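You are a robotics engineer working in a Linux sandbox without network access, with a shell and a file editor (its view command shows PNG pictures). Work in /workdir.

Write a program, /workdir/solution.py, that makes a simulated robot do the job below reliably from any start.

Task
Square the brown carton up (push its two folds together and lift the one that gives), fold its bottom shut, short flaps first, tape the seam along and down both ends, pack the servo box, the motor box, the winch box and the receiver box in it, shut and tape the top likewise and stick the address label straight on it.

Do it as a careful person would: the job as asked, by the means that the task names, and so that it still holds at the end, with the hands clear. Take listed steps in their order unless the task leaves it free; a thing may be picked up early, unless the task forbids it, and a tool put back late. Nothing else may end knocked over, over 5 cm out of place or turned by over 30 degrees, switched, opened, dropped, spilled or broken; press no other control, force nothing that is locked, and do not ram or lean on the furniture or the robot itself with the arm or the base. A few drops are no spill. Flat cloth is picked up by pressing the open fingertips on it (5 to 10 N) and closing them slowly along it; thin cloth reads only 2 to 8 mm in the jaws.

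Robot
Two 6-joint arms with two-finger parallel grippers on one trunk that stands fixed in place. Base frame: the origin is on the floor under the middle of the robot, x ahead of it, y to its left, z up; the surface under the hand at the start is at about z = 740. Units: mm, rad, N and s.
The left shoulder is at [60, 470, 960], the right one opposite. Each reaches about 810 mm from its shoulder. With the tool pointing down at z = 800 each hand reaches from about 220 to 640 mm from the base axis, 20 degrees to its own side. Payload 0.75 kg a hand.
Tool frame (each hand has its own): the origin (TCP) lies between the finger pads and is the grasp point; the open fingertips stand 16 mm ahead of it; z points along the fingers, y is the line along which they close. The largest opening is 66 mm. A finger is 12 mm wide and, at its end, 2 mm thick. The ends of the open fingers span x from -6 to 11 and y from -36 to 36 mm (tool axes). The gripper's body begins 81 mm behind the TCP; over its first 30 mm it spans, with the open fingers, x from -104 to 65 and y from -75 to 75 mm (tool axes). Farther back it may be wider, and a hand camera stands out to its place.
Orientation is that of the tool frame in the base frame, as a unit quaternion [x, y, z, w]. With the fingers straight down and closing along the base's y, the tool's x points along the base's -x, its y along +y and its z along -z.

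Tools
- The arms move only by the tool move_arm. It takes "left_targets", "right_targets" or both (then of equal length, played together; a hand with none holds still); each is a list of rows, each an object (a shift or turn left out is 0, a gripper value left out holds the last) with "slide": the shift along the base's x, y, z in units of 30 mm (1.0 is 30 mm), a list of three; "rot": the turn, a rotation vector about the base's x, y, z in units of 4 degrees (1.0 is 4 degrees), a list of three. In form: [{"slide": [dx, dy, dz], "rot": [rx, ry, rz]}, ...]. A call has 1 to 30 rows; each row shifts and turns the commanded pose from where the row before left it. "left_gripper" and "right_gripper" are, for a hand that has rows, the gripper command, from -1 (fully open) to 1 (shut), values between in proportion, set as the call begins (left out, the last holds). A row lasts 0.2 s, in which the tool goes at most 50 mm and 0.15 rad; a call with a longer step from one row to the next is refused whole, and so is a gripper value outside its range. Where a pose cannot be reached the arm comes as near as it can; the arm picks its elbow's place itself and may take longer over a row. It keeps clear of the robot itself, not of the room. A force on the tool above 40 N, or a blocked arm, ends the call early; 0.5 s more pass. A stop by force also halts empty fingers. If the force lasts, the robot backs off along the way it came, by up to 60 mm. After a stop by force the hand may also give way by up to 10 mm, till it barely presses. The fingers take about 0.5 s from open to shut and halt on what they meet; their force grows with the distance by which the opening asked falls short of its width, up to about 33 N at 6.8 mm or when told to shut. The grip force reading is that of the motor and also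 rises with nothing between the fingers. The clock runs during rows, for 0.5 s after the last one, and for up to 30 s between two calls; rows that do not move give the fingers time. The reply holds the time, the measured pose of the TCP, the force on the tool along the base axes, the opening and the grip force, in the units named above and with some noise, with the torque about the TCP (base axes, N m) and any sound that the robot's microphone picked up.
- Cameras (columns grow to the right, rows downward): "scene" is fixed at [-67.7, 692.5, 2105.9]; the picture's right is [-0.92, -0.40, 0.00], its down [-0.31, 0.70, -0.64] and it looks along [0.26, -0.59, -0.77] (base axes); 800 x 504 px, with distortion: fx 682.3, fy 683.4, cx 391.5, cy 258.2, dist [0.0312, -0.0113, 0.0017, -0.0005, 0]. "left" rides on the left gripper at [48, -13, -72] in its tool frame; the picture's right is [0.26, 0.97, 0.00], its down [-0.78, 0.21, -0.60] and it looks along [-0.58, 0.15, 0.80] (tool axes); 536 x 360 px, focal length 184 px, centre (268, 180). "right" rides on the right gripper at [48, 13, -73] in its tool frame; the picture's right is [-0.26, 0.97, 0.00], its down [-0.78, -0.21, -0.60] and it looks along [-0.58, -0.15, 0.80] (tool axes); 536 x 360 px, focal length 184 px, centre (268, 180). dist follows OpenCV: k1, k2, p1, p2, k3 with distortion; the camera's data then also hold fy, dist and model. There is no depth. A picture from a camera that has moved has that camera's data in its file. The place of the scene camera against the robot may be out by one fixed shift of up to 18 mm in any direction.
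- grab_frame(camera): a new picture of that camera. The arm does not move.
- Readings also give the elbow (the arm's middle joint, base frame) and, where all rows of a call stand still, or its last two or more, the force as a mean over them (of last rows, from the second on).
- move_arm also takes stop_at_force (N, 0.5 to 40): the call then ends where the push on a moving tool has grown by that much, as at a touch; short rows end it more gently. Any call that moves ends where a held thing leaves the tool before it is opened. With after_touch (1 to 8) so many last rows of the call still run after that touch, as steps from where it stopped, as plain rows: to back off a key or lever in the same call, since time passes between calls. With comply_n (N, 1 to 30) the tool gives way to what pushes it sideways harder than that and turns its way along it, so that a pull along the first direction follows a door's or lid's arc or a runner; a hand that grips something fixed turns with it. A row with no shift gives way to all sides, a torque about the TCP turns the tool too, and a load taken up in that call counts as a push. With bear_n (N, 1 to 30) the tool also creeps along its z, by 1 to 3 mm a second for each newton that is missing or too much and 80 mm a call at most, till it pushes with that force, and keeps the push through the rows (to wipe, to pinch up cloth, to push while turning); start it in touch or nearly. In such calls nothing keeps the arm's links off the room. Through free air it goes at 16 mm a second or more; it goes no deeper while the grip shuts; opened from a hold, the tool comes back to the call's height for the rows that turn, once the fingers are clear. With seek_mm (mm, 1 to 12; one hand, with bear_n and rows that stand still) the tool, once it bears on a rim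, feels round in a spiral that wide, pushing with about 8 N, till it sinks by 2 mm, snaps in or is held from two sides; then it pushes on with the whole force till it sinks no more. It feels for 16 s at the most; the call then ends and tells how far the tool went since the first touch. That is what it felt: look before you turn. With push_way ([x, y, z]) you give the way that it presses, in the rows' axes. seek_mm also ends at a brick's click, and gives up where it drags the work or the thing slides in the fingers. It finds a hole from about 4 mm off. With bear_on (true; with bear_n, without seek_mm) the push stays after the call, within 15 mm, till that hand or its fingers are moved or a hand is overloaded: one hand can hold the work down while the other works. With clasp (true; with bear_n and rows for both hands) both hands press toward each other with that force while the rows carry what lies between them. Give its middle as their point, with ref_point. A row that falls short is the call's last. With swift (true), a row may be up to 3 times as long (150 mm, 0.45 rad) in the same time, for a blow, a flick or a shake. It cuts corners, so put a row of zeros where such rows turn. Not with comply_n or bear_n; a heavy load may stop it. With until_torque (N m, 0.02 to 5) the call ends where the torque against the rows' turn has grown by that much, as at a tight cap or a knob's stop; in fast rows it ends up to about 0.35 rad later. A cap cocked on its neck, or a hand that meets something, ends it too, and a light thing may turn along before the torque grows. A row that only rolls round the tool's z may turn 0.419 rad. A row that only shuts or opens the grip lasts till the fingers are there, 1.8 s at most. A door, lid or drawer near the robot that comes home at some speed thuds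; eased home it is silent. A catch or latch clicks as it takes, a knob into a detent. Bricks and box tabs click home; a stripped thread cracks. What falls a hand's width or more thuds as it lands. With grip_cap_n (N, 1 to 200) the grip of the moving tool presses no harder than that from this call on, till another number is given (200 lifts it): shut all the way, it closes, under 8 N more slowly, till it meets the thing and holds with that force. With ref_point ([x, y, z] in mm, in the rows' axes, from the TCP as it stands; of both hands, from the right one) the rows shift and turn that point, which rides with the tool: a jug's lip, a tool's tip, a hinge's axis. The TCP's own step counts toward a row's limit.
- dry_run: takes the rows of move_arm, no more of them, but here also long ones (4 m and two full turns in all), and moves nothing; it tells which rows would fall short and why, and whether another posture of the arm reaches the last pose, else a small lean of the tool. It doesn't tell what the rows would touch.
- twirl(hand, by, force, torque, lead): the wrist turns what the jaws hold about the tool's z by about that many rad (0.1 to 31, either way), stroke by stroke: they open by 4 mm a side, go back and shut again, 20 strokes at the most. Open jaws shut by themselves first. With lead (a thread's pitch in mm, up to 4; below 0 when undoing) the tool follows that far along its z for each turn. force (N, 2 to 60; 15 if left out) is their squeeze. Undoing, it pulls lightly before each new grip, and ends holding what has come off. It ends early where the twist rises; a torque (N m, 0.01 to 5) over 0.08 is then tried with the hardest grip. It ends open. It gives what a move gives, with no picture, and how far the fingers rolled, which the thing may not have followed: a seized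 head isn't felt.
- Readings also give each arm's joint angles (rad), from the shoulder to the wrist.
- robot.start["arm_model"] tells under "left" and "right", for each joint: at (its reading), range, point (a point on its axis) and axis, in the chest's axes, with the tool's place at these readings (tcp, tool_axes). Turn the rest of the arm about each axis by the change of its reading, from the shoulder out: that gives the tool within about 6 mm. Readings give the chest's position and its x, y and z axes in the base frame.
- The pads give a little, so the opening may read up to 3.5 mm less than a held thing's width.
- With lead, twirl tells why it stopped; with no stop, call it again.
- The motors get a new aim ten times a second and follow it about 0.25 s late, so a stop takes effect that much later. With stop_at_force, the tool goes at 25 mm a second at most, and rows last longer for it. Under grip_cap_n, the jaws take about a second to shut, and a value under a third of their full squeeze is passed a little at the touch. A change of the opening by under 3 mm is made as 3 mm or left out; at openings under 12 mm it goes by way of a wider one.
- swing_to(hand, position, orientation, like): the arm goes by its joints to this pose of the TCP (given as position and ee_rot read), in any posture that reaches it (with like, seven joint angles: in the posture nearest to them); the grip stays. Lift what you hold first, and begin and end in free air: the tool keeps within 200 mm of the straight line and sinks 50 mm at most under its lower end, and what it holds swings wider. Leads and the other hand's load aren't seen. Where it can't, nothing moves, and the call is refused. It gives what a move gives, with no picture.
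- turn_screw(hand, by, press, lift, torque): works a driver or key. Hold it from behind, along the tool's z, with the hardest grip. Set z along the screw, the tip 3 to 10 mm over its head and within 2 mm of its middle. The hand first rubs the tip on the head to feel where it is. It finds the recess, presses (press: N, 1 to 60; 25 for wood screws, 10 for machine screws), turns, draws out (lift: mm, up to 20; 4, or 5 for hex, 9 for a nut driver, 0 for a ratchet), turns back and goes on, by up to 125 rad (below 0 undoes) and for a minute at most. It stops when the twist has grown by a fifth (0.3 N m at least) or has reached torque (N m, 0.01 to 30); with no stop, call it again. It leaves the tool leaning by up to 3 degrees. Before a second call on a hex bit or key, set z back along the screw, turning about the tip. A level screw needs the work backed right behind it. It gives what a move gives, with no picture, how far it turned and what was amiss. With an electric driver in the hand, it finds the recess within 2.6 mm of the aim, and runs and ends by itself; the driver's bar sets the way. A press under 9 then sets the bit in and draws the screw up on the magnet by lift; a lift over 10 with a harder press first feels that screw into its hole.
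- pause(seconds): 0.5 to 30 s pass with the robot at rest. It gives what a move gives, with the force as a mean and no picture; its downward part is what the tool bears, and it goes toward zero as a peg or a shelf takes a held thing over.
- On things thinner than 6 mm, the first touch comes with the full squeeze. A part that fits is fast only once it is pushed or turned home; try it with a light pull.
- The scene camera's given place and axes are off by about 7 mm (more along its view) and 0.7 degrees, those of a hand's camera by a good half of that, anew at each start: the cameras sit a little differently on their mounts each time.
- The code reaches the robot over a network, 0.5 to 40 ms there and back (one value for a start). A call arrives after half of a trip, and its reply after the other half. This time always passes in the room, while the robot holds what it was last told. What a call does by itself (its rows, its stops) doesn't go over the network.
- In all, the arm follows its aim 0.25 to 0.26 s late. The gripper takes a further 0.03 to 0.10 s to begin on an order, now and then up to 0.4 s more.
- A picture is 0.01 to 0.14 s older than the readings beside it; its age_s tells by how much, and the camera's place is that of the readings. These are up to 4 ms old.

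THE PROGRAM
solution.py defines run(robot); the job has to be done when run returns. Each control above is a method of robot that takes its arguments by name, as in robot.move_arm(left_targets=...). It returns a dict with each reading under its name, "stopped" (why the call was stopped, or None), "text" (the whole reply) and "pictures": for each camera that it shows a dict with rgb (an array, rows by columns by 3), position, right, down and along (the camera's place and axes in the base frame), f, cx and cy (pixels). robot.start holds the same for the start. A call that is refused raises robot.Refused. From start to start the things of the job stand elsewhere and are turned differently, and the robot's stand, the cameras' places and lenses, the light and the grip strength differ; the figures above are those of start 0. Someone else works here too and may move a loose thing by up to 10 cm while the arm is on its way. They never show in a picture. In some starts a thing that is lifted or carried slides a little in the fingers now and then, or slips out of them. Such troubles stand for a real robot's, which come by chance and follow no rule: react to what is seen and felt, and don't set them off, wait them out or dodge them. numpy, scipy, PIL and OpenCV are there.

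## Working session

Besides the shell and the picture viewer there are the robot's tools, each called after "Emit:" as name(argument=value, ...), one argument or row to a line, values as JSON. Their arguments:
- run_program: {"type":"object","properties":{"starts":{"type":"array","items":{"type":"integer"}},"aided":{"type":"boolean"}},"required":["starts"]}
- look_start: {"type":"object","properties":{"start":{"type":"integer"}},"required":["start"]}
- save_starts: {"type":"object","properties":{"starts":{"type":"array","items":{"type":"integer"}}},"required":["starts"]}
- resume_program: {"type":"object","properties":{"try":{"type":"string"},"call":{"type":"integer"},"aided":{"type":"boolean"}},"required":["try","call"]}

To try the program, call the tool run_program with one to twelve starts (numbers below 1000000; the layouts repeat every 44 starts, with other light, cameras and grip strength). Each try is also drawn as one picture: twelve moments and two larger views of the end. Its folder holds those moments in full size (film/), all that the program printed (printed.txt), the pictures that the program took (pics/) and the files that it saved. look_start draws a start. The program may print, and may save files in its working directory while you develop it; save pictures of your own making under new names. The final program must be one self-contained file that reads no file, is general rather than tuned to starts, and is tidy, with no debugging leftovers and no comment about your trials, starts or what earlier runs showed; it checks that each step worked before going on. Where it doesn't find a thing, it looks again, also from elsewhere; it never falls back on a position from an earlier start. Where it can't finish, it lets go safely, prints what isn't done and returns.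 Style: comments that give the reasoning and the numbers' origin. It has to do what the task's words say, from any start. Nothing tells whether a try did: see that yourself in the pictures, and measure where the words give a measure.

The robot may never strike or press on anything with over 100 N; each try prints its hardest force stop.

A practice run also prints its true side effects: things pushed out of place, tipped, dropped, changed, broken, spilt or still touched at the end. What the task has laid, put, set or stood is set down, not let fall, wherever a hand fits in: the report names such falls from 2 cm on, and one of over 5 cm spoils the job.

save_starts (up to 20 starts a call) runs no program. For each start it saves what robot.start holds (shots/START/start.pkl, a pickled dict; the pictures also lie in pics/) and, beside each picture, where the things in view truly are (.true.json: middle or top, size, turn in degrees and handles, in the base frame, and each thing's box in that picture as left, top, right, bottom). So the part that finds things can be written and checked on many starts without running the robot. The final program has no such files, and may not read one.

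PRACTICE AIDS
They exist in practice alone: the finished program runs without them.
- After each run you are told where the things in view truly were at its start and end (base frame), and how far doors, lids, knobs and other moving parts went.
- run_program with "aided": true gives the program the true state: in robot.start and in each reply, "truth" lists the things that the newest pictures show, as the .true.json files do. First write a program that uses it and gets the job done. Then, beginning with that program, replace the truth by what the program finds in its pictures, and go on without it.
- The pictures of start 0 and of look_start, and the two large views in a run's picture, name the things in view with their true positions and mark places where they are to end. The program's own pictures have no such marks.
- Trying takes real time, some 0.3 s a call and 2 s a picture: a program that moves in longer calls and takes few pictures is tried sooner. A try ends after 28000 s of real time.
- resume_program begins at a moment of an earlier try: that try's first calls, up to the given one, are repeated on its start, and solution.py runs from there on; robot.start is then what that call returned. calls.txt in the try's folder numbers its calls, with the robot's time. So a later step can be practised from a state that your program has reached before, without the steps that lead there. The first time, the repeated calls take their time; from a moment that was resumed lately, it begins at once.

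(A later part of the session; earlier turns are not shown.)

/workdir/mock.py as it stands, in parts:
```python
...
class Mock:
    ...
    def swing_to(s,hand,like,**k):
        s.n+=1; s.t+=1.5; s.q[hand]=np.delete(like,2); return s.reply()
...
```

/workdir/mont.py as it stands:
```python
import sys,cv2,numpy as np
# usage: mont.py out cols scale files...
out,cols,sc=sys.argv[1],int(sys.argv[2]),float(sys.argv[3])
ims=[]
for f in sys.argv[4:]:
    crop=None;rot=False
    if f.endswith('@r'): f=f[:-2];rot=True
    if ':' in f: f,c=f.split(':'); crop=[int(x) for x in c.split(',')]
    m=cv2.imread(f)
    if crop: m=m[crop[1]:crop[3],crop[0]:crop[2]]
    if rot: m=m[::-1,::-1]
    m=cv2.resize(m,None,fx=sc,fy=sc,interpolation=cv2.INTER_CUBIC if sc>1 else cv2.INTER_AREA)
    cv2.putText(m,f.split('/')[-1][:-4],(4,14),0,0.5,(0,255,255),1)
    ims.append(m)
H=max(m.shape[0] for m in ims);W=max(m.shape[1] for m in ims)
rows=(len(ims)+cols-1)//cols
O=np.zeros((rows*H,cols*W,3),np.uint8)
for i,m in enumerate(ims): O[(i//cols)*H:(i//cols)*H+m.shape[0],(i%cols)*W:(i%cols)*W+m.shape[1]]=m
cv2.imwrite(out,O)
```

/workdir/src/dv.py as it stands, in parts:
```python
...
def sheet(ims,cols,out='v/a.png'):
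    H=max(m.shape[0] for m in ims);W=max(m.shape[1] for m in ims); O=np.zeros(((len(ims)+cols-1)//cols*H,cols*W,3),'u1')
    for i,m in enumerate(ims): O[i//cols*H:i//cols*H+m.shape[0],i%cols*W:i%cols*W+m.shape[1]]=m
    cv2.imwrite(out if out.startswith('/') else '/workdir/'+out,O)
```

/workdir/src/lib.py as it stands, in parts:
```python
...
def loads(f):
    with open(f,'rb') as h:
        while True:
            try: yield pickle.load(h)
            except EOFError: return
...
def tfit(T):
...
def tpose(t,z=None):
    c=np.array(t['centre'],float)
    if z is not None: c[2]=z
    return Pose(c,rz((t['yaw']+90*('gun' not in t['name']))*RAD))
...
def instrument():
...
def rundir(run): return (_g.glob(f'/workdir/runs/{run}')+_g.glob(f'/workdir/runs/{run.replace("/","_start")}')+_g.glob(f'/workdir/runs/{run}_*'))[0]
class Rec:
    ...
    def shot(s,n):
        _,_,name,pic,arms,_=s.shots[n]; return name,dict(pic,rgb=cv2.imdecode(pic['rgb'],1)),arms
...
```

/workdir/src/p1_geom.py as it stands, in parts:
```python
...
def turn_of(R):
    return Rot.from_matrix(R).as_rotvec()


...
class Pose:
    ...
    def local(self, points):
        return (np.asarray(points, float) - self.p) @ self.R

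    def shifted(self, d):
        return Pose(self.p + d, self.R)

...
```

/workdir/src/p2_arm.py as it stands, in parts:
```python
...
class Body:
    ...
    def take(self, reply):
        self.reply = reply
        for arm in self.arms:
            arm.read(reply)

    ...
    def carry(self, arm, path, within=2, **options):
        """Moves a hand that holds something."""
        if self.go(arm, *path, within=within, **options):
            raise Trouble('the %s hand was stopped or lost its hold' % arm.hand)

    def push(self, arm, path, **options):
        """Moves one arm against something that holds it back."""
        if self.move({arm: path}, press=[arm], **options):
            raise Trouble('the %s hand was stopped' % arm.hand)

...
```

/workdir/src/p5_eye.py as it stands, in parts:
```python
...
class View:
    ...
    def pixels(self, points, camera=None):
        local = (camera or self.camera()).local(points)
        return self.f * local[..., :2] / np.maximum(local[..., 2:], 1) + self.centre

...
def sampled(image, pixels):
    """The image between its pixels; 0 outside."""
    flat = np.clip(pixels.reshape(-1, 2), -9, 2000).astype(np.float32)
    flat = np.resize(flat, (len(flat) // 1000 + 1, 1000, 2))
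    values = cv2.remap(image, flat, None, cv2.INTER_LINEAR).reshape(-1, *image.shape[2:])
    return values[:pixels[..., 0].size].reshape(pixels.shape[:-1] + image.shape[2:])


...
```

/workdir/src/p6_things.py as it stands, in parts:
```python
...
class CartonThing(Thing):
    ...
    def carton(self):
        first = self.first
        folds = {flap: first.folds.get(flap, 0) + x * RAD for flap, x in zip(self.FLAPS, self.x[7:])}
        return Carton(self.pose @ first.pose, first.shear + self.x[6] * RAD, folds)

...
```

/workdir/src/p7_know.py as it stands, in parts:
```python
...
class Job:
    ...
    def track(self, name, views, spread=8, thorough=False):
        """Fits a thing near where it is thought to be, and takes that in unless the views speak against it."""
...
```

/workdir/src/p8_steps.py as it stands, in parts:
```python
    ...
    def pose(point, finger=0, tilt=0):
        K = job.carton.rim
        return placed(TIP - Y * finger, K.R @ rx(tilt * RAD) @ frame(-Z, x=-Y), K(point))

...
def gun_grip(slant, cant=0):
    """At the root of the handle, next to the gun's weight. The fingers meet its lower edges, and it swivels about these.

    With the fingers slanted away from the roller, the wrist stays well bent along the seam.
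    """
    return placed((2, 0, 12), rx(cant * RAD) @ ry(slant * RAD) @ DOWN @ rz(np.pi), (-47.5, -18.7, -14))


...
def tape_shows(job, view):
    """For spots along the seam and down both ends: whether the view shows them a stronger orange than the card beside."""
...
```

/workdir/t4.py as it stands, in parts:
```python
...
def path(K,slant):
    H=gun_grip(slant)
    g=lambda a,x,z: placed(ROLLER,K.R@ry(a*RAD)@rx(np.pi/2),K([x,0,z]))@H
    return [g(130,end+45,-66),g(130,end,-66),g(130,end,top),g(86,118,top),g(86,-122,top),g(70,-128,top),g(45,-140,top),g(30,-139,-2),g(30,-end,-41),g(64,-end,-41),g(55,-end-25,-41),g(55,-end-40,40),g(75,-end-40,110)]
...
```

View /workdir/v/a.png

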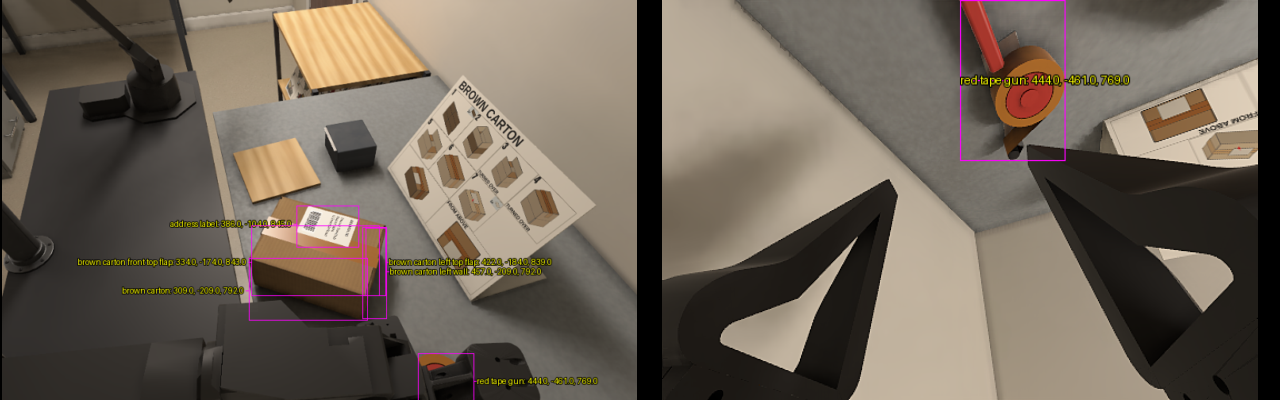

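```bash
cd /workdir; python lg.py 097/14 | cut -c1-140 | grep -v "right room 0"
```

```text
##### 097_start14
== 0 stage 0
gauge [2,-3,0] b maxerr 2
== 38 stage 1
39 crack_carton 20 0
     right room 2 (2, 15, -8) slack 250 q5 0.4
61 open_carton
     right room 4 (60, 25, 55) slack 199 q5 0.6
89 tip_up bottom [379,-140]
 103 slr 449/93%/1.7 b[371,-144,876] y10 W78 bb-4 | err[-23,-3,3] y-1 W0 T[-1. 0. 0.3]
== 103 stage 2
 106 slr 443/94%/1.7 b[371,-144,876] y10 W78 bb-4 | err[-24,-3,3] y-1 W0 T[-1. 0. 0.3]
106 shift_carton [379,-140]; 121 square_up [379,-140]; 121 draw_square [379,-140]; 140 crease_short; 154 fold_shorts; 167 fold_first_long; 1
198 hold_seam; 212 take_gun
227 run_tape
 232 gun sl 61/57%/3.0! [630,-317,936] y144 held[48,-18,-5][0,5,0] | err[1,-2,1] y0
>>235 r 240 r 241 rrrr 249 rr 260 snap
273 put_gun_back
 283 gun slr 204/69%/1.8! [469,-458,947] y-25 held[50,-17,-6][0,6,1] | err[-2,0,1] y-0
295 tape_holds; 309 hold_seam; 319 take_gun
334 run_tape
 339 gun sl 93/68%/2.5! [636,-315,936] y146 held[50,-18,-4][0,6,0] | err[1,-1,0] y1
>>343 r 347 r 348 rrr 355 rrr 364 snap
376 put_gun_back
 385 gun slr 173/67%/1.9! [469,-459,948] y-25 held[51,-17,-6][0,6,1] | err[-2,1,0] y-1
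397 tape_holds; 411 hold_seam; 421 take_gun
 436 gun slr 203/70%/1.7! [470,-457,945] y-20 held[47,-18,-7][0,7,1] | err[-2,1,0] y-0
436 run_tape
 441 gun sl 87/64%/2.6! [635,-317,935] y146 held[48,-18,-6][0,7,1] | err[1,-1,0] y1
>>445 r 449 r 450 rrr 458 rrr 468 snap
481 put_gun_back
 490 gun slr 187/68%/1.9! [472,-460,949] y-23 held[50,-17,-6][0,6,2] | err[-3,1,0] y-0
503 tape_holds
== 517 stage 3
520 slide_shut [414,-115]; 533 lay_down [429,-115]; 566 tip_up top [379,-236]
 582 slr 258/96%/1.5 t[375,-237,794] y85 W89 rt11 | err[-12,-12,-2] y-2 W0 T[ 1. -0.1 -0.1]
== 582 stage 4
 584 servo sr 16/81%/4.8! [327,259,765] y0 | err[-1,0,0] y0
587 pack_box servo box; 613 pack_box servo box
     right room 5 (90, 15, 180) slack 117 q5 0.8
     right room 5 (-5, 15, 180) slack 185 q5 1.1
== 640 stage 5
 643 motor slr 56/64%/2.4! [327,157,769] y0 | err[-2,-1,0] y0
 643 hunt motor slr 24/100%/2.6 [330,153,760] y0 | err[1,-5,-9] y0 0s
 643 motor slr 24/96%/2.8 [330,153,760] y0 | err[1,-5,-9] y-0
643 pack_box motor box
 652 hunt motor sl 77/90%/1.7 [328,157,769] y1 | err[-1,-1,0] y1 1s
674 pack_box motor box
== 706 stage 6
708 pack_box winch box; 734 pack_box winch box
== 761 stage 7
764 pack_box receiver box; 786 pack_box receiver box
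== 812 stage 8
815 shift_carton [379,-140]; 830 fold_shorts
 844 slr 192/69%/1.6! t[381,-137,794] y50 W89 lt79 rt86 | err[0,3,2] y0 W0
846 fold_first_long
 860 slr 300/69%/1.6! t[372,-139,794] y51 W89 ft65 lt80 rt87 | err[-1,0,2] y0 W0 lt=89
 860 hunt slr 295/68%/1.2! t[372,-138,794] y51 W89 ft65 lt80 rt87 | err[-1,1,2] y0 W0 lt=89 0s
 860 slr 299/71%/1.6! t[372,-139,794] y51 W89 ft65 lt80 rt87 | err[-1,0,2] y0 W0 lt=89
863 fold_second_long
 877 slr 390/74%/1.3! t[379,-133,794] y53 W89 ft37 lt81 bt92 rt88 | err[0,1,2] y0 W0 lt=90
 877 hunt slr 369/67%/0.8! t[378,-133,794] y53 W89 ft38 lt81 bt87 rt88 | err[-1,2,2] y0 W0 lt=90 0s
 880 slrl 492/72%/1.1! t[378,-133,794] y53 W89 ft37 lt82 bt92 rt88 | err[-2,1,2] y0 W0 lt=90
 880 hunt slrl 498/71%/0.8! t[378,-133,794] y53 W89 ft38 lt82 bt92 rt89 | err[-2,1,2] y0 W0 lt=90 0s
 882 slrll 601/73%/1.0! t[378,-133,794] y53 W89 ft37 lt83 bt92 rt89 | err[-1,1,2] y0 W0 lt=90
 882 hunt slrll 596/74%/0.7! t[378,-133,794] y53 W89 ft37 lt83 bt92 rt90 | err[-1,1,2] y0 W0 1s
 882 slrll 602/73%/1.0! t[378,-133,794] y53 W89 ft37 lt83 bt92 rt91 | err[-1,1,2] y0 W-0
884 hold_seam; 900 take_gun
912 run_tape
 916 gun sl 80/62%/2.9! [630,-320,854] y144 held[48,-18,-5][0,7,0] | err[0,-1,-1] y1
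>>919 r 926 rrr 938 rrr 946 snap
959 put_gun_back
 961 gun sr 238/76%/1.9 [248,-38,1103] y-38 held[50,-18,-5][0,7,1] | err[1,-2,2] y-3
980 tape_holds; 994 hold_seam; 1005 take_gun
 1018 gun slr 234/71%/1.7! [473,-459,945] y-20 held[47,-18,-5][0,6,0] | err[-2,0,1] y-0
1018 run_tape
 1022 gun sl 113/66%/2.5! [629,-320,852] y145 held[48,-18,-5][0,7,0] | err[1,-1,-2] y1
>>1026 r 1031 rrrr 1038 rrr 1047 snap
1060 put_gun_back
 1062 gun sr 214/76%/1.9 [247,-40,1104] y-39 held[49,-18,-6][0,7,1] | err[0,-1,3] y-3
1079 tape_holds; 1093 hold_seam; 1103 take_gun
 1115 gun slr 235/72%/1.7! [477,-461,945] y-20 held[48,-18,-5][0,6,0] | err[-3,1,1] y-0
1115 run_tape
 1119 sl 152/90%/2.1 t[381,-137,794] y54 W89 ft91 lt86 bt97 rt91 | err[0,1,2] y1 W0 bt=90
 1119 gun sl 106/68%/2.5! [633,-320,853] y144 held[50,-18,-4][0,6,1] | err[1,-2,-2] y1
>>1122 r 1127 r 1129 rrr 1140 rrr 1149 snap
1163 put_gun_back
 1165 gun sr 209/76%/1.9 [248,-43,1101] y-40 held[50,-18,-6][0,7,1] | err[1,-1,2] y-3
1182 tape_holds
== 1196 stage 9
1201 take_label; 1214 stick_label
 1221 loose rs 115/97%/2.2 [383,-89,949] y-36 held[3,0,3] | err[-36,24,37] y0
1237 press_on
 1257 rs 212/92%/1.4 t[381,-136,794] y54 W90 ft95 lt86 bt99 rt91 | err[-1,0,2] y0 W0 bt=90
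The label lies 1 mm from the middle of its flap and 0 degrees from straight.
DONE 33 min cpu 114
```

```bash
cd /workdir; cat t3.py; python lg.py 097/14 295 308 -a | cut -c1-120;  python lg.py 097/0 371 384 -a | cut -c1-120; python lg.py 097/3 808 822 -a | cut -c1-120
```

```text
import sys; sys.path.insert(0,'src'); from lib import *
run=sys.argv[1]; R=Rec(run)
for r in R.all:
    if r[0]=='call' and r[1] in map(int,sys.argv[2:]):
        _,n,a,rep,H,st=r
        for h in SIDE:
            if h+'_targets' in a:
                q=H[h][2]; L=Links(h); t,e,w=L.chain(q); print(n,h,'q',q.round(2).tolist(),'want',H[h][5].round(2).tolist(),'tcp',I(t.p),'z',t.R[:,2].round(2).tolist(),'el',I(e),'wr',I(w))
        print('   ',[l for l in rep['text'].split('\n') if l.strip() and not l.startswith(('left','right','chest','time_s'))])
##### 097_start14
 295 slr 310/96%/1.4 b[378,-137,876] y55 W89 fb88 lb91 bb88 rb85 | err[-2,1,-1] y0 W-0
295 tape_holds
 298 l 79/99%/1.8 b[379,-137,876] y55 W89 fb88 lb91 bb89 rb85 | err[0,1,-1] y0 W-0
 301 r 102/99%/2.0 b[378,-138,876] y55 W89 fb89 lb91 bb90 rb85 | err[-1,0,-1] y0 W-0
 303 l 123/97%/1.8 b[379,-138,876] y54 W90 fb87 lb91 bb87 rb85 | err[-1,1,-1] y-1 W0
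 305 r 141/96%/1.7 b[379,-139,876] y54 W90 fb86 lb91 bb87 rb85 | err[0,-1,-1] y-1 W0
 307 l 99/97%/1.7 b[378,-137,876] y55 W89 fb89 lb91 bb87 rb85 | err[-1,1,-1] y0 W0
##### 097_start0
 371 sl 170/98%/1.9 b[352,-273,876] y53 W90 fb89 lb85 bb86 rb85 | err[-3,0,-1] y1 W0
371 tape_holds
 374 l 76/93%/2.1 b[353,-273,876] y52 W90 fb89 lb85 bb88 rb85 | err[-2,0,-1] y0 W0
 377 r 139/98%/2.0 b[352,-274,876] y52 W90 fb90 lb85 bb89 rb85 | err[-3,-1,-1] y1 W0
 379 l 113/99%/2.0 b[352,-272,876] y52 W91 fb88 lb85 bb88 rb85 | err[-3,1,-1] y0 W0
 381 r 138/87%/1.8 b[353,-273,876] y52 W91 fb86 lb85 bb87 rb85 | err[-2,0,-1] y0 W1
 383 l 75/100%/2.2 b[352,-274,876] y52 W91 fb89 lb84 bb87 rb85 | err[-3,-1,-1] y0 W1
##### 097_start3
 808 slr 288/85%/1.5 t[351,-133,794] y-127 W88 ft93 lt89 bt90 rt87 | err[0,0,2] y0 W-0
808 tape_holds
 811 l 80/94%/1.9 t[352,-133,794] y-128 W89 ft93 lt89 bt90 rt87 | err[1,0,2] y0 W0
 814 r 96/92%/1.9 t[350,-133,794] y-127 W89 ft94 lt89 bt91 rt87 | err[-1,0,2] y0 W0
 816 l 123/89%/1.7 t[350,-132,794] y-128 W89 ft93 lt89 bt93 rt87 | err[-1,1,2] y0 W-0
 818 r 150/93%/1.6 t[351,-135,794] y-128 W89 ft89 lt89 bt92 rt87 | err[-1,-1,2] y0 W0
 820 l 87/92%/1.8 t[351,-133,794] y-128 W89 ft90 lt89 bt93 rt87 | err[-1,1,2] y0 W0
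 822 r 107/97%/1.8 t[350,-134,794] y-127 W89 ft93 lt89 bt94 rt86 | err[-1,0,2] y0 W0
822 hold_seam
```

```bash
cd /workdir; cat > t9.py <<'EOF'
# t9.py run a b: the tape looks, with spots (green shown, red clear but bare, grey hidden)
import sys; sys.path.insert(0,'src'); from lib import *
ims=[]
for spec in sys.argv[1:]:
    run,a,b=spec.split(':'); R=Rec(run); total=False
    for r in R.seen:
        if int(a)<r[1]<=int(b) and r[2]=='carton' and len(r[3])==1:
            job,name,(v,)=R.at(r[1]); job.track('carton',[v],3)
            spots = [(side * (LONG + CARD) / 2, z) for side in (-1, 1) for z in (-12, -26, -40)] + [(x, CARD) for x in range(-110, 111, 20)]
            ok=tape_shows(job,v); total=total|ok; print(run,r[1],''.join('#' if o else '.' for o in ok))
            im=np.ascontiguousarray(R.shot(v.call)[1]['rgb'][:,:,::-1]); P=v.pixels(job.carton.rim([(x,0,z) for x,z in spots]))
            for p,o in zip(P,ok): cv2.circle(im,tuple(p.astype(int)),1,(0,255,0) if o else (255,0,0),-1)
            m=v.pixels(job.carton.rim([0,0,0])).astype(int); x=np.clip(m[0]-130,0,536-260); y=np.clip(m[1]-90,0,360-200); im=cv2.resize(im[y:y+200,x:x+260],None,fx=1.2,fy=1.2); cv2.putText(im,f'{run} {r[1]}',(4,14),0,.45,(0,255,255)); ims.append(im)
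    print('   total',''.join('#' if o else '.' for o in total))
sheet(ims,5)
EOF
python t9.py 097/14:295:308 097/0:371:384 097/3:808:820
```

```text
097/14 298 ......######......
097/14 301 ...###.#########..
097/14 303 ......############
097/14 305 ......#########...
097/14 307 ......#######.....
   total ...###############
097/0 374 ###...#######.....
097/0 377 ...#############..
097/0 379 ##....##########..
097/0 381 ......#######.....
097/0 383 ###...###########.
   total #################.
097/3 811 ......###.........
097/3 814 ...###..###...##..
097/3 816 ......############
097/3 818 ......########....
097/3 820 ......########...#
   total ...###############
```

View /workdir/v/a.png

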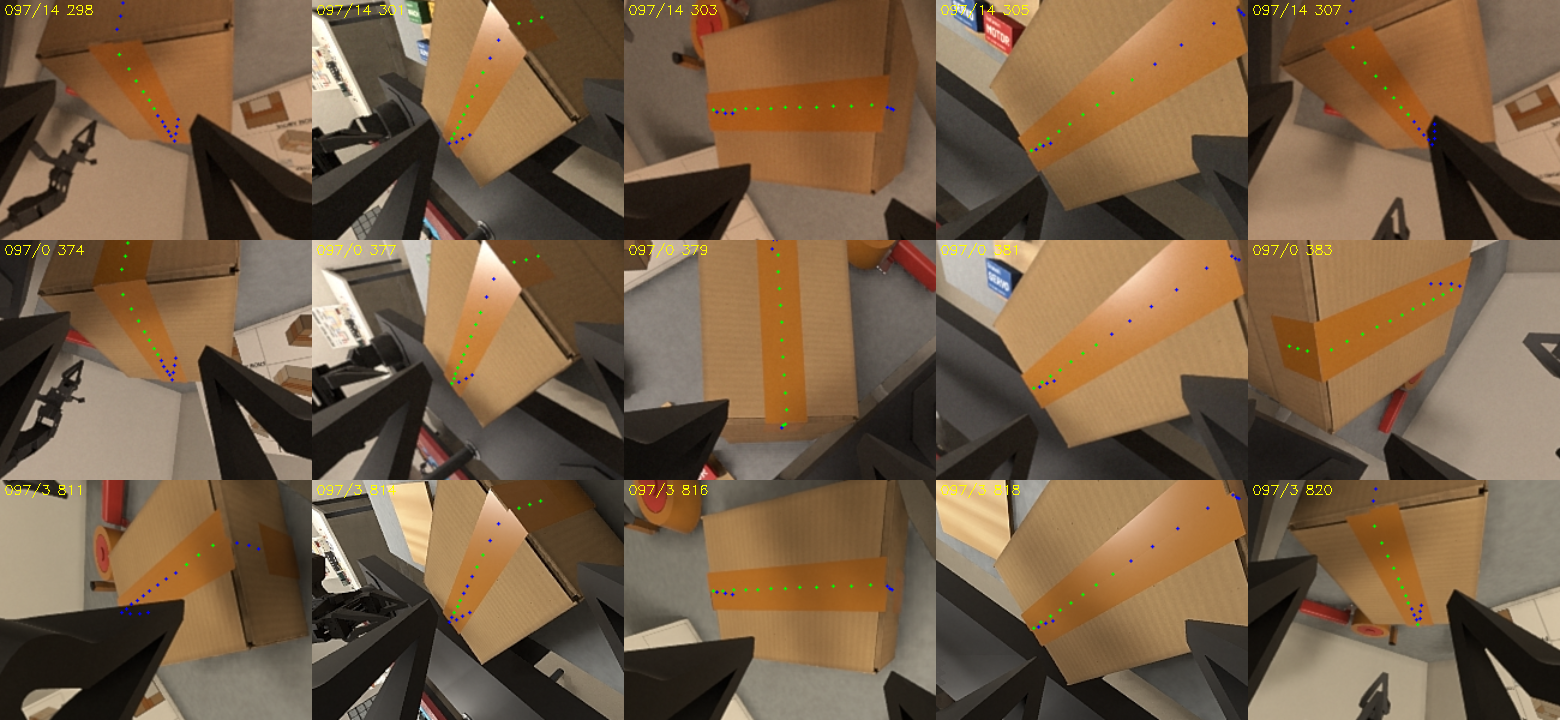

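```bash
cd /workdir; cat > t10.py <<'EOF'
# roller path in the rim frame for calls a..b, by the joints and the last held estimate
import sys; sys.path.insert(0,'src'); from lib import *
for spec in sys.argv[1:]:
    run,a,b=spec.split(':'); R=Rec(run); a,b=int(a),int(b)
    r=[r for r in R.seen if r[1]<a][-1]; job=pickle.loads(r[5]); K=job.carton.rim; h=job.held['tape gun'][1]; print(spec,'held',I(h.p),I(turn_of(h.R@gun_grip(0).R)/RAD))
    for r in R.all:
        if r[0]=='call' and a<=r[1]<=b and 'right_targets' in r[2]:
            _,n,arg,rep,H,st=r
            def d(P): G=K.inv()@P@h; return I(G(ROLLER)),round(np.arctan2(-G.R[2,0],G.R[0,0])/RAD)
            print(n,len(arg['right_targets']),arg.get('bear_n',''),'goal',*d(H['right'][3]),'got',*d(H['right'][4]),'F',I(K.R.T@rep['right_wrist_force']),'w%.1f'%rep['right_gripper_width'],'L',I(K.local(H['left'][4](TIP))),*[l for l in rep['text'].split('\n') if l.startswith(('heard','stopped'))])
EOF
python t10.py 097/14:248:268 097/0:325:342 097/3:765:782
```

```text
097/14:248:268 held [48,-18,-5] [0,5,0]
249 15 5 goal [-122,0,14] 86 got [-129,7,3] 87 F [0,0,0] w21.7 L [-61,58,7] heard: rip, rip
250 9  goal [-128,0,18] 70 got [-126,-4,10] 69 F [2,-5,-9] w21.7 L [-61,58,8]
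251 1  goal [-128,0,18] 70 got [-126,-1,14] 69 F [-1,-3,-9] w21.7 L [-61,58,8]
252 1  goal [-128,0,18] 70 got [-128,-1,14] 70 F [-2,1,-11] w21.7 L [-61,58,8]
253 1  goal [-128,0,18] 70 got [-129,0,16] 70 F [-5,10,-6] w21.7 L [-61,58,8]
254 1  goal [-128,0,19] 70 got [-128,1,19] 70 F [-4,12,-4] w21.7 L [-61,58,8]
255 14  goal [-140,0,15] 45 got [-141,0,17] 46 F [7,-8,-3] w21.7 L [-61,58,7]
256 1  goal [-140,0,15] 45 got [-140,0,15] 45 F [8,-8,-3] w21.7 L [-61,58,7]
257 9  goal [-139,0,-2] 30 got [-138,0,-2] 30 F [5,-7,-2] w21.7 L [-61,58,7]
258 12 3 goal [-136,0,-41] 30 got [-131,0,-42] 31 F [-4,1,2] w22.0 L [-62,58,7]
259 10 3 goal [-136,0,-41] 44 got [-128,-1,-43] 44 F [-9,9,-11] w22.3 L [-62,58,8]
260 6 3 goal [-136,0,-41] 52 got [-127,-1,-44] 52 F [-8,9,-11] w22.3 L [-61,58,8] heard: snap
261 5 3 goal [-136,0,-41] 58 got [-127,0,-39] 59 F [-9,8,-5] w22.6 L [-62,58,8]
262 5 3 goal [-136,0,-41] 64 got [-128,1,-36] 65 F [-10,8,-5] w22.6 L [-62,58,8]
263 10  goal [-161,0,-41] 55 got [-145,-5,-42] 54 F [6,-8,-1] w22.9 L [-62,58,8]
264 1  goal [-161,0,-41] 55 got [-161,0,-40] 55 F [5,-8,-4] w22.9 L [-62,58,8]
265 12  goal [-176,0,40] 55 got [-180,3,36] 55 F [-1,2,-13] w22.9 L [-62,58,7]
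266 1  goal [-176,0,40] 55 got [-176,-2,39] 55 F [-4,7,-7] w22.9 L [-62,58,7]
267 8  goal [-176,0,110] 75 got [-177,2,112] 75 F [-3,2,-11] w21.7 L [-62,58,7]
268 1  goal [-176,0,110] 75 got [-178,3,115] 76 F [-5,11,-1] w21.7 L [-62,58,7]
097/0:325:342 held [47,-18,-5] [0,6,0]
325 15 5 goal [-122,0,14] 86 got [-122,5,15] 86 F [0,6,3] w21.8 L [-61,56,5] heard: rip, rip, rip
326 9  goal [-128,0,18] 70 got [-132,-10,3] 71 F [5,-8,-5] w21.8 L [-61,55,6]
327 1  goal [-128,0,18] 70 got [-123,0,15] 69 F [-3,0,-10] w21.8 L [-61,56,6]
328 1  goal [-128,0,18] 70 got [-130,-1,15] 70 F [2,1,-10] w21.8 L [-61,55,4]
329 1  goal [-128,0,18] 70 got [-128,0,19] 70 F [-6,7,-8] w21.8 L [-60,55,5]
330 14  goal [-140,0,14] 45 got [-141,1,18] 46 F [8,-6,-3] w21.8 L [-61,55,4]
331 1  goal [-140,0,14] 45 got [-139,-1,14] 45 F [9,-7,-4] w21.8 L [-61,55,6]
332 9  goal [-139,0,-2] 30 got [-138,-1,-2] 30 F [8,-5,-2] w21.8 L [-61,55,6]
333 12 3 goal [-136,0,-41] 30 got [-132,2,-42] 31 F [-6,0,4] w21.8 L [-60,55,6] heard: rip
334 10 3 goal [-136,0,-41] 44 got [-130,0,-41] 43 F [-10,6,-12] w21.8 L [-60,56,5]
335 6 3 goal [-136,0,-41] 52 got [-132,0,-41] 52 F [-10,9,-11] w21.8 L [-60,55,5] heard: snap
336 5 3 goal [-136,0,-41] 58 got [-134,0,-41] 59 F [-12,8,-9] w21.8 L [-60,55,5]
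337 5 3 goal [-136,0,-41] 64 got [-136,1,-40] 65 F [-11,9,-7] w22.2 L [-60,55,5]
338 9  goal [-161,0,-41] 55 got [-153,-5,-43] 54 F [8,-5,-1] w22.2 L [-61,55,5]
339 1  goal [-161,0,-41] 55 got [-160,1,-38] 55 F [5,-9,-3] w22.2 L [-61,55,5]
340 12  goal [-176,0,40] 55 got [-179,3,39] 55 F [-2,1,-12] w22.2 L [-61,55,5]
341 1  goal [-176,0,40] 55 got [-177,2,44] 55 F [-9,8,-4] w22.2 L [-61,55,5]
342 1  goal [-176,0,40] 55 got [-176,0,44] 55 F [1,1,2] w22.2 L [-61,55,5]
097/3:765:782 held [47,-18,-7] [0,7,0]
765 15 5 goal [-122,4,15] 86 got [-123,12,11] 87 F [0,-6,1] w21.6 L [-38,56,3] heard: rip, rip, rip
766 9  goal [-128,4,19] 70 got [-129,-1,6] 70 F [5,-8,-2] w21.6 L [-38,56,2]
767 1  goal [-128,4,19] 70 got [-128,0,8] 69 F [-5,6,-4] w21.6 L [-37,56,3]
768 1  goal [-128,4,19] 70 got [-123,2,12] 69 F [-6,10,-9] w21.6 L [-37,56,3]
769 1  goal [-128,4,19] 70 got [-126,4,19] 70 F [1,1,-12] w21.6 L [-37,56,3]
770 14  goal [-140,4,15] 45 got [-143,4,17] 46 F [8,-6,0] w21.6 L [-36,56,2]
771 1  goal [-140,4,15] 45 got [-140,3,15] 45 F [7,-8,-1] w21.6 L [-36,56,2]
772 9  goal [-139,4,-2] 30 got [-141,4,-4] 30 F [7,-6,-1] w21.6 L [-36,56,2]
773 12 3 goal [-136,4,-41] 30 got [-134,6,-42] 31 F [-2,-4,1] w21.8 L [-36,56,2]
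774 10 3 goal [-136,4,-41] 44 got [-131,3,-45] 44 F [-9,6,-13] w22.1 L [-36,56,3]
775 6 3 goal [-136,4,-41] 52 got [-132,4,-42] 52 F [-9,7,-13] w22.1 L [-36,56,3] heard: snap
776 5 3 goal [-136,4,-41] 58 got [-134,3,-43] 59 F [-9,8,-13] w22.1 L [-36,56,2]
777 5 3 goal [-136,4,-41] 64 got [-136,3,-43] 65 F [-9,6,-11] w22.1 L [-36,56,2]
778 9  goal [-161,4,-41] 55 got [-152,4,-36] 55 F [6,-7,0] w22.1 L [-36,56,2]
779 1  goal [-161,4,-41] 55 got [-160,3,-41] 55 F [7,-7,0] w22.1 L [-36,56,2]
780 12  goal [-176,4,40] 55 got [-176,4,39] 54 F [1,0,-13] w22.1 L [-36,56,2]
781 8  goal [-176,4,110] 75 got [-178,6,114] 75 F [-2,1,-13] w22.1 L [-35,56,3]
782 1  goal [-176,4,110] 75 got [-178,7,115] 76 F [-6,10,-3] w22.1 L [-35,56,3]
```

```bash
cd /workdir; python - <<'EOF'
import sys; sys.path.insert(0,'src'); from lib import *
R=Rec('097/14')
print([ (n,s[2]) for n,s in R.shots.items() if 205<n<300])
print(R.shots[232][5].get('red tape gun'))
ims=[]
for n in (218,232,275):
    name,p,_=R.shot(n); im=p['rgb'][:,:,::-1]; ims.append(cv2.resize(np.ascontiguousarray(im),(804,540)))
sheet(ims[:2],2)
EOF
```

```text
[(210, 'scene'), (211, 'left'), (212, 'right'), (218, 'scene'), (219, 'left'), (220, 'right'), (226, 'scene'), (227, 'right'), (231, 'scene'), (232, 'left'), (274, 'scene'), (275, 'left'), (276, 'right'), (281, 'scene'), (282, 'left'), (283, 'right'), (290, 'scene'), (291, 'left'), (292, 'right'), (293, 'scene'), (294, 'left'), (295, 'right'), (298, 'left')]
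{'name': 'red tape gun', 'centre': [628.0, -313.0, 935.0], 'size': [307.0, 125.0, 58.0], 'yaw': 144.0, 'tilt': 90, 'foot_top_z': [777.0, 1093.0], 'handles': [[666.0, -340.0, 1018.0]]}
```

```bash
cd /workdir; python - <<'EOF'
import sys; sys.path.insert(0,'src'); from lib import *
R=Rec('097/14')
job,name,views=R.at(220); job.track(name,views,5)
G=job.pose('tape gun')
out=[]
for v in views:
    if v.name=='left': continue
    xs,ys=np.meshgrid(np.arange(-20,180,.3),np.arange(75,-75,-.3))
    for z in ((0,) if v.name=='scene' else (24,-28)):
        P=G(np.stack([xs,ys,xs*0+z],-1)); im=np.clip(sampled(R.shot(v.call)[1]['rgb'].astype(np.float32),v.pixels(P))*1.3,0,255).astype('u1')[:,:,::-1].copy()
        for x in range(0,180,20): cv2.putText(im,str(x),(int((x+20)/.3),495),0,.35,(0,255,255)); cv2.line(im,(int((x+20)/.3),470),(int((x+20)/.3),485),(0,255,255))
        for y in range(-60,70,20): cv2.putText(im,str(y),(640,int((75-y)/.3)),0,.35,(0,255,255))
        cv2.circle(im,(int((141.5+20)/.3),int((75+50.5)/.3)),40,(0,255,0))
        if v.name!='scene': out.append(im)
sheet(out,2)
EOF
```

```text
(no output)
```

View /workdir/v/a.png

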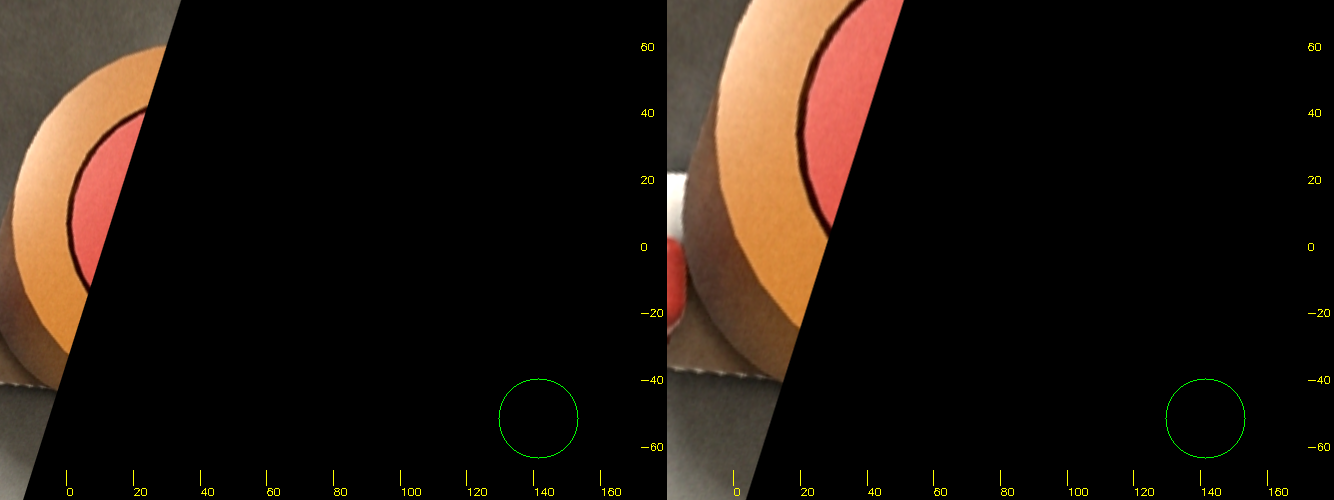

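```bash
cd /workdir; python - <<'EOF'
import sys; sys.path.insert(0,'src'); from lib import *
R=Rec('097/14'); t=R.shots[218][5]['red tape gun']; print(t, tpose(t).local(t['handles'][0]))
EOF
cat >> src/dv.py <<'EOF'
def restore_at(robot,run,n):
    """the job as of the last track before call n, with the arms as they stand now"""
    rs=list(loads(rundir(run)+'/rec.pkl')); r=[r for r in rs if r[0] in('track','ck') and r[1]<=n][-1]; job=pickle.loads(r[5] if r[0]=='track' else r[3])
    for x in rs:
        if x[0]=='shot' and x[1]<=n: TR.update(x[5])
    job.body.robot=None; job.body.take(robot.start); job.body.robot=Spy(robot,n); job.body.job=job
    for a in job.body.arms: a.lag=np.zeros(6); a.goal=a.pose
    LOG[0]=open('log.txt','w'); REC[0]=open('rec.pkl','wb'); instrument(); return job
def true_roller(job,cams=('scene','left')):
    FRESH.clear()
    for c in cams: job.see(c)
    t=FRESH.get('red tape gun'); c=tfit(FRESH); G=job.carton.rim.inv()@job.pose('tape gun')
    s=f'believed {I(G(ROLLER))} {np.arctan2(-G.R[2,0],G.R[0,0])/RAD:.0f}'
    if t:
        K=c.rim if c else job.carton.rim.shifted(-job.gauge); m,h=K.local(t['centre']),K.local(t['handles'][0]); d=m-h; a=np.arctan2(-d[2],d[0])+np.arctan2(19,88)
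        x=vec(np.cos(a),0,-np.sin(a)); y=vec(np.sin(a),0,np.cos(a)); s+=f' true {I(m+141.5*x-50.5*y)} {a/RAD:.0f} side {d[1]:.0f} tilt {t["tilt"]}'+(f' carton {I(job.carton.rim.local(K.p+job.gauge))} {-job.carton.swing_to(c.yaw)/RAD:.0f}' if c else '')
    log(job.body.robot.n,s)
EOF
```

```text
{'name': 'red tape gun', 'centre': [467.0, -438.0, 769.0], 'size': [307.0, 125.0, 58.0], 'yaw': 11.0, 'tilt': 0, 'foot_top_z': [740.0, 798.0], 'handles': [[378.0, -473.0, 769.0]]} [-94.  -17.4   0. ]
```

```bash
cd /workdir; sed -i 's/np.arctan2(19,88)/np.arctan2(17.6,94)/' src/dv.py
cat > solution.py <<'EOF'
import sys; sys.path.insert(0,'/workdir/src')
from lib import *
def run(robot):
    job=restore_at(robot,'097/14',257); body,right=job.body,job.right; job.left.bearing=True
    gun=partial(aimed,job)
    def roll(way, force, *path, step=7):
        body.push(right, path, step=step, bear_n=force, push_way=(job.carton.rim.R @ way).tolist()); true_roller(job)
    right.goal=gun(30,-END-3,-2); true_roller(job)
    roll(X,3,*[gun(30,-END,-2)]*4)
    roll(X,3,*[gun(30,-END,-2)]*6)
    for z in (-12,-22,-32,-41): roll(X,3,gun(30,-END,z),step=3)
    for a in (44,52,58): roll(X,3,gun(a,-END,-41),step=5)
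    right.lag=np.zeros(6); body.carry(right,[gun(55,-END-35,-41)],step=7,within=3); true_roller(job)
    body.carry(right,[gun(55,-END-40,40),gun(75,-END-40,110)],step=15); true_roller(job,('scene','left','right'))
EOF
```

```text
(no output)
```

Emit:
resume_program(
  try="097_start14",
  call=257,
  aided=true,
)

```text
start 14: the program ran to its end; ended at 444 s after 39 calls; force stops 0; side effects: post carton back bottom is still touched; post gun is still touched; picture: runs/098_start14/film.png
truly, at the start (base frame, mm): brown carton middle [419.0, -85.0, 742.0], turned -81.0 degrees; servo box middle [326.0, 261.0, 765.0], turned -90.0 degrees; brown carton inside top [375.0, -93.0, 828.0], turned -81.0 degrees; motor box middle [327.0, 161.0, 769.0], turned -90.0 degrees; winch box middle [420.0, 261.0, 767.0], turned -90.0 degrees; receiver box middle [421.0, 161.0, 761.0], turned -90.0 degrees; address label middle [572.0, 185.0, 815.0], turned -91.0 degrees; brown carton left bottom flap middle [325.0, -65.0, 749.0], turned to 0.0 degrees (shut 90.0, open 0.0); brown carton front bottom flap middle [327.0, -101.0, 742.0], turned to 0.0 degrees (shut 90.0, open 0.0); brown carton left wall middle [414.0, -51.0, 749.0], turned to 2.0 degrees (shut 90.0, open 0.0); goods board middle [373.0, 211.0, 744.0], turned -90.0 degrees; brown carton left top flap middle [503.0, -36.0, 749.0], turned to 0.0 degrees (shut 90.0, open 0.0); brown carton back bottom flap middle [354.0, -268.0, 752.0], turned to 0.0 degrees (shut 90.0, open 0.0); brown carton front top flap middle [512.0, -70.0, 742.0], turned to 0.0 degrees (shut 90.0, open 0.0); brown carton back wall middle [447.0, -253.0, 752.0], turned to 178.0 degrees (shut 90.0, open 0.0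); label feeder middle [598.0, 185.0, 777.0], turned -91.0 degrees
truly, at the end (base frame, mm): brown carton middle [327.0, -206.0, 876.0], turned -35.0 degrees; servo box middle [326.0, 261.0, 765.0], turned -90.0 degrees; brown carton inside top [377.0, -135.0, 921.0], turned -35.0 degrees; motor box middle [327.0, 161.0, 769.0], turned -90.0 degrees; winch box middle [420.0, 261.0, 767.0], turned -90.0 degrees; address label middle [572.0, 185.0, 815.0], turned -91.0 degrees; brown carton left bottom flap middle [313.0, -91.0, 923.0], turned to 90.0 degrees (shut 90.0, open 0.0); brown carton back bottom flap middle [404.0, -101.0, 927.0], turned to 90.3 degrees (shut 90.0, open 0.0); red tape gun middle [241.0, -41.0, 1181.0], turned -36.0 degrees; brown carton back wall middle [428.0, -65.0, 876.0], turned to 90.8 degrees (shut 90.0, open 0.0); brown carton left wall middle [278.0, -66.0, 876.0], turned to 89.2 degrees (shut 90.0, open 0.0); brown carton front bottom flap middle [352.0, -171.0, 927.0], turned to 90.2 degrees (shut 90.0, open 0.0); brown carton back top flap middle [428.0, -66.0, 783.0], turned to 0.9 degrees (shut 90.0, open 0.0); brown carton left top flap middle [278.0, -66.0, 786.0], turned to 0.0 degrees (shut 90.0, open 0.0); brown carton front top flap middle [328.0, -205.0, 783.0], turned to 1.8 degrees (shut 90.0, open 0.0); goods board middle [374.0, 211.0, 744.0], turned -90.0 degrees
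truly, parts that move: brown carton left bottom flap turns from 90 (shut) to 0 (open) degrees: 0 at the start, -30.7 to 96.3 on the way, 90 at the end; brown carton front bottom flap turns from 90 (shut) to 0 (open) degrees: 0 at the start, -0.4 to 90.3 on the way, 90.2 at the end; brown carton left wall turns from 90 (shut) to 0 (open) degrees: 2 at the start, 2 to 135 on the way, 89.2 at the end; brown carton left top flap turns from 90 (shut) to 0 (open) degrees: 0 at the start, 0 to 0 on the way, 0 at the end; brown carton back bottom flap turns from 90 (shut) to 0 (open) degrees: 0 at the start, -15 to 90.3 on the way, 90.3 at the end; brown carton front top flap turns from 90 (shut) to 0 (open) degrees: 0 at the start, 0 to 7.5 on the way, 1.8 at the end; brown carton back wall turns from 90 (shut) to 0 (open) degrees: 178 at the start, 45 to 178 on the way, 90.8 at the end; brown carton back top flap turns from 90 (shut) to 0 (open) degrees: 0 at the start, -0.4 to 2.3 on the way, 0.9 at the end
```

```bash
cd /workdir; cat runs/098_start14/log.txt; ls runs/098_start14/pics | grep png | tail -4
```

```text
259 believed [-138,0,-2] 30 true [-140,-1,-7] 31 side -5 tilt 89 carton [0,0,1] -0
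262 believed [-134,2,-5] 30 true [-135,-1,-10] 31 side -4 tilt 89 carton [0,0,1] -0
265 believed [-133,3,-6] 30 true [-136,-2,-13] 32 side -4 tilt 89 carton [0,0,1] 0
268 believed [-132,2,-16] 30 true [-136,-4,-25] 32 side -2 tilt 89 carton [0,1,1] 0
271 believed [-130,1,-26] 30 true [-136,-4,-36] 33 side -2 tilt 89 carton [0,1,1] 0
274 believed [-129,2,-36] 31 true [-135,-5,-49] 34 side -2 tilt 89 carton [0,1,1] 0
   >>275 heard: snap, rip
277 believed [-127,1,-45] 30 true [-135,-4,-58] 34 side -3 tilt 89 carton [0,1,1] 0
   >>278 heard: snap
280 believed [-122,0,-49] 44 true [-136,-1,-62] 49 side -4 tilt 88 carton [1,0,1] 0
283 believed [-123,1,-44] 52 true [-141,-1,-55] 57 side -1 tilt 88 carton [1,1,1] -0
286 believed [-128,2,-43] 58 true [-146,-1,-53] 64 side -2 tilt 89 carton [1,1,1] -0
290 believed [-169,-1,-40] 54 true [-186,-2,-51] 60 side -3 tilt 89 carton [1,1,1] -0
296 believed [-176,0,111] 75 true [-181,-1,105] 76 side -1 tilt 90 carton [1,1,1] -0
329_left.png
333_scene.png
334_left.png
335_right.png
```

```bash
cd /workdir; cat > solution.py <<'EOF'
import sys; sys.path.insert(0,'/workdir/src')
from lib import *
def run(robot):
    job=restore_at(robot,'097/14',257); body,right=job.body,job.right; job.left.bearing=True
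    gun=partial(aimed,job)
    def roll(way, force, *path, step=7):
        body.push(right, path, step=step, bear_n=force, push_way=(job.carton.rim.R @ way).tolist()); true_roller(job)
    right.goal=gun(30,-END-3,-2); true_roller(job)
    roll(X,5.5,*[gun(30,-END,-2)]*4)
    roll(X,5.5,*[gun(30,-END,-2)]*6)
    for z in (-10,-18,-26,-34): roll(X,5.5,gun(30,-END,z),step=3)
    for a in (40,48,54): roll(X,4,gun(a,-END,-34),step=5)
    right.lag=np.zeros(6); body.carry(right,[gun(55,-END-35,-41)],step=7,within=3); true_roller(job)
    body.carry(right,[gun(55,-END-40,40),gun(75,-END-40,110)],step=15); true_roller(job,('scene','left','right'))
EOF
```

```text
(no output)
```

Emit:
resume_program(
  try="097_start14",
  call=257,
  aided=true,
)

```text
start 14: the program ran to its end; ended at 443 s after 39 calls; force stops 0; side effects: post carton back bottom is still touched; post gun is still touched; picture: runs/099_start14/film.png
truly, at the start (base frame, mm): brown carton middle [419.0, -85.0, 742.0], turned -81.0 degrees; servo box middle [326.0, 261.0, 765.0], turned -90.0 degrees; brown carton inside top [375.0, -93.0, 828.0], turned -81.0 degrees; motor box middle [327.0, 161.0, 769.0], turned -90.0 degrees; winch box middle [420.0, 261.0, 767.0], turned -90.0 degrees; receiver box middle [421.0, 161.0, 761.0], turned -90.0 degrees; address label middle [572.0, 185.0, 815.0], turned -91.0 degrees; brown carton left bottom flap middle [325.0, -65.0, 749.0], turned to 0.0 degrees (shut 90.0, open 0.0); brown carton front bottom flap middle [327.0, -101.0, 742.0], turned to 0.0 degrees (shut 90.0, open 0.0); brown carton left wall middle [414.0, -51.0, 749.0], turned to 2.0 degrees (shut 90.0, open 0.0); goods board middle [373.0, 211.0, 744.0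], turned -90.0 degrees; brown carton left top flap middle [503.0, -36.0, 749.0], turned to 0.0 degrees (shut 90.0, open 0.0); brown carton back bottom flap middle [354.0, -268.0, 752.0], turned to 0.0 degrees (shut 90.0, open 0.0); brown carton front top flap middle [512.0, -70.0, 742.0], turned to 0.0 degrees (shut 90.0, open 0.0); brown carton back wall middle [447.0, -253.0, 752.0], turned to 178.0 degrees (shut 90.0, open 0.0); label feeder middle [598.0, 185.0, 777.0], turned -91.0 degrees
truly, at the end (base frame, mm): brown carton middle [327.0, -206.0, 876.0], turned -35.0 degrees; servo box middle [326.0, 261.0, 765.0], turned -90.0 degrees; brown carton inside top [377.0, -135.0, 921.0], turned -35.0 degrees; motor box middle [327.0, 161.0, 769.0], turned -90.0 degrees; winch box middle [420.0, 261.0, 767.0], turned -90.0 degrees; address label middle [572.0, 185.0, 815.0], turned -91.0 degrees; brown carton left bottom flap middle [313.0, -91.0, 923.0], turned to 90.0 degrees (shut 90.0, open 0.0); brown carton back bottom flap middle [404.0, -101.0, 927.0], turned to 90.3 degrees (shut 90.0, open 0.0); red tape gun middle [241.0, -41.0, 1179.0], turned -38.0 degrees; brown carton back wall middle [428.0, -65.0, 876.0], turned to 90.8 degrees (shut 90.0, open 0.0); brown carton left wall middle [278.0, -66.0, 876.0], turned to 89.2 degrees (shut 90.0, open 0.0); brown carton front bottom flap middle [352.0, -171.0, 927.0], turned to 90.2 degrees (shut 90.0, open 0.0); brown carton back top flap middle [428.0, -66.0, 783.0], turned to 1.0 degrees (shut 90.0, open 0.0); brown carton left top flap middle [278.0, -66.0, 786.0], turned to 0.0 degrees (shut 90.0, open 0.0); brown carton front top flap middle [328.0, -205.0, 783.0], turned to 1.8 degrees (shut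 90.0, open 0.0); goods board middle [374.0, 211.0, 744.0], turned -90.0 degrees
truly, parts that move: brown carton left bottom flap turns from 90 (shut) to 0 (open) degrees: 0 at the start, 0 to 90 on the way, 90 at the end; brown carton front bottom flap turns from 90 (shut) to 0 (open) degrees: 0 at the start, 0 to 90.2 on the way, 90.2 at the end; brown carton left wall turns from 90 (shut) to 0 (open) degrees: 2 at the start, 2 to 89.2 on the way, 89.2 at the end; brown carton left top flap turns from 90 (shut) to 0 (open) degrees: 0 at the start, 0 to 0 on the way, 0 at the end; brown carton back bottom flap turns from 90 (shut) to 0 (open) degrees: 0 at the start, 0 to 90.3 on the way, 90.3 at the end; brown carton front top flap turns from 90 (shut) to 0 (open) degrees: 0 at the start, 0 to 1.9 on the way, 1.8 at the end; brown carton back wall turns from 90 (shut) to 0 (open) degrees: 178 at the start, 90.8 to 178 on the way, 90.8 at the end; brown carton back top flap turns from 90 (shut) to 0 (open) degrees: -0 at the start, -0 to 1 on the way, 1 at the end
```

```bash
cd /workdir; cat runs/099_start14/log.txt; python mont.py v/a.png 2 0.8 $(ls runs/098_start14/pics/*scene.png | tail -1) $(ls runs/099_start14/pics/*scene.png | tail -1)  $(ls runs/098_start14/pics/*left.png | tail -1) $(ls runs/099_start14/pics/*left.png | tail -1)
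```

```text
259 believed [-138,0,-2] 30 true [-139,-2,-6] 31 side -6 tilt 89 carton [0,0,0] -0
262 believed [-133,1,-6] 30 true [-136,-1,-13] 32 side -4 tilt 89 carton [0,0,0] -0
265 believed [-131,4,-6] 31 true [-135,-1,-15] 33 side -5 tilt 89 carton [0,1,1] 0
   >>266 heard: rip
268 believed [-126,2,-14] 31 true [-134,-4,-29] 35 side -2 tilt 89 carton [0,1,1] 0
   >>269 heard: rip
271 believed [-123,1,-23] 31 true [-135,-3,-40] 36 side -1 tilt 89 carton [0,1,1] 0
274 believed [-119,2,-31] 31 true [-135,-3,-53] 38 side -2 tilt 89 carton [0,1,1] 0
277 believed [-116,2,-38] 31 true [-134,-3,-63] 39 side -1 tilt 89 carton [0,1,1] 0
280 believed [-111,2,-41] 40 true [-136,0,-64] 50 side -3 tilt 88 carton [0,1,1] 0
   >>281 heard: snap
283 believed [-113,2,-37] 48 true [-143,0,-57] 58 side -1 tilt 88 carton [1,1,1] -0
286 believed [-115,2,-36] 54 true [-145,0,-52] 64 side -2 tilt 88 carton [1,1,1] -0
290 believed [-169,-1,-41] 55 true [-189,-2,-54] 61 side -2 tilt 89 carton [1,1,1] -0
296 believed [-176,-1,110] 75 true [-182,-1,103] 77 side -1 tilt 89 carton [1,1,1] -0
```

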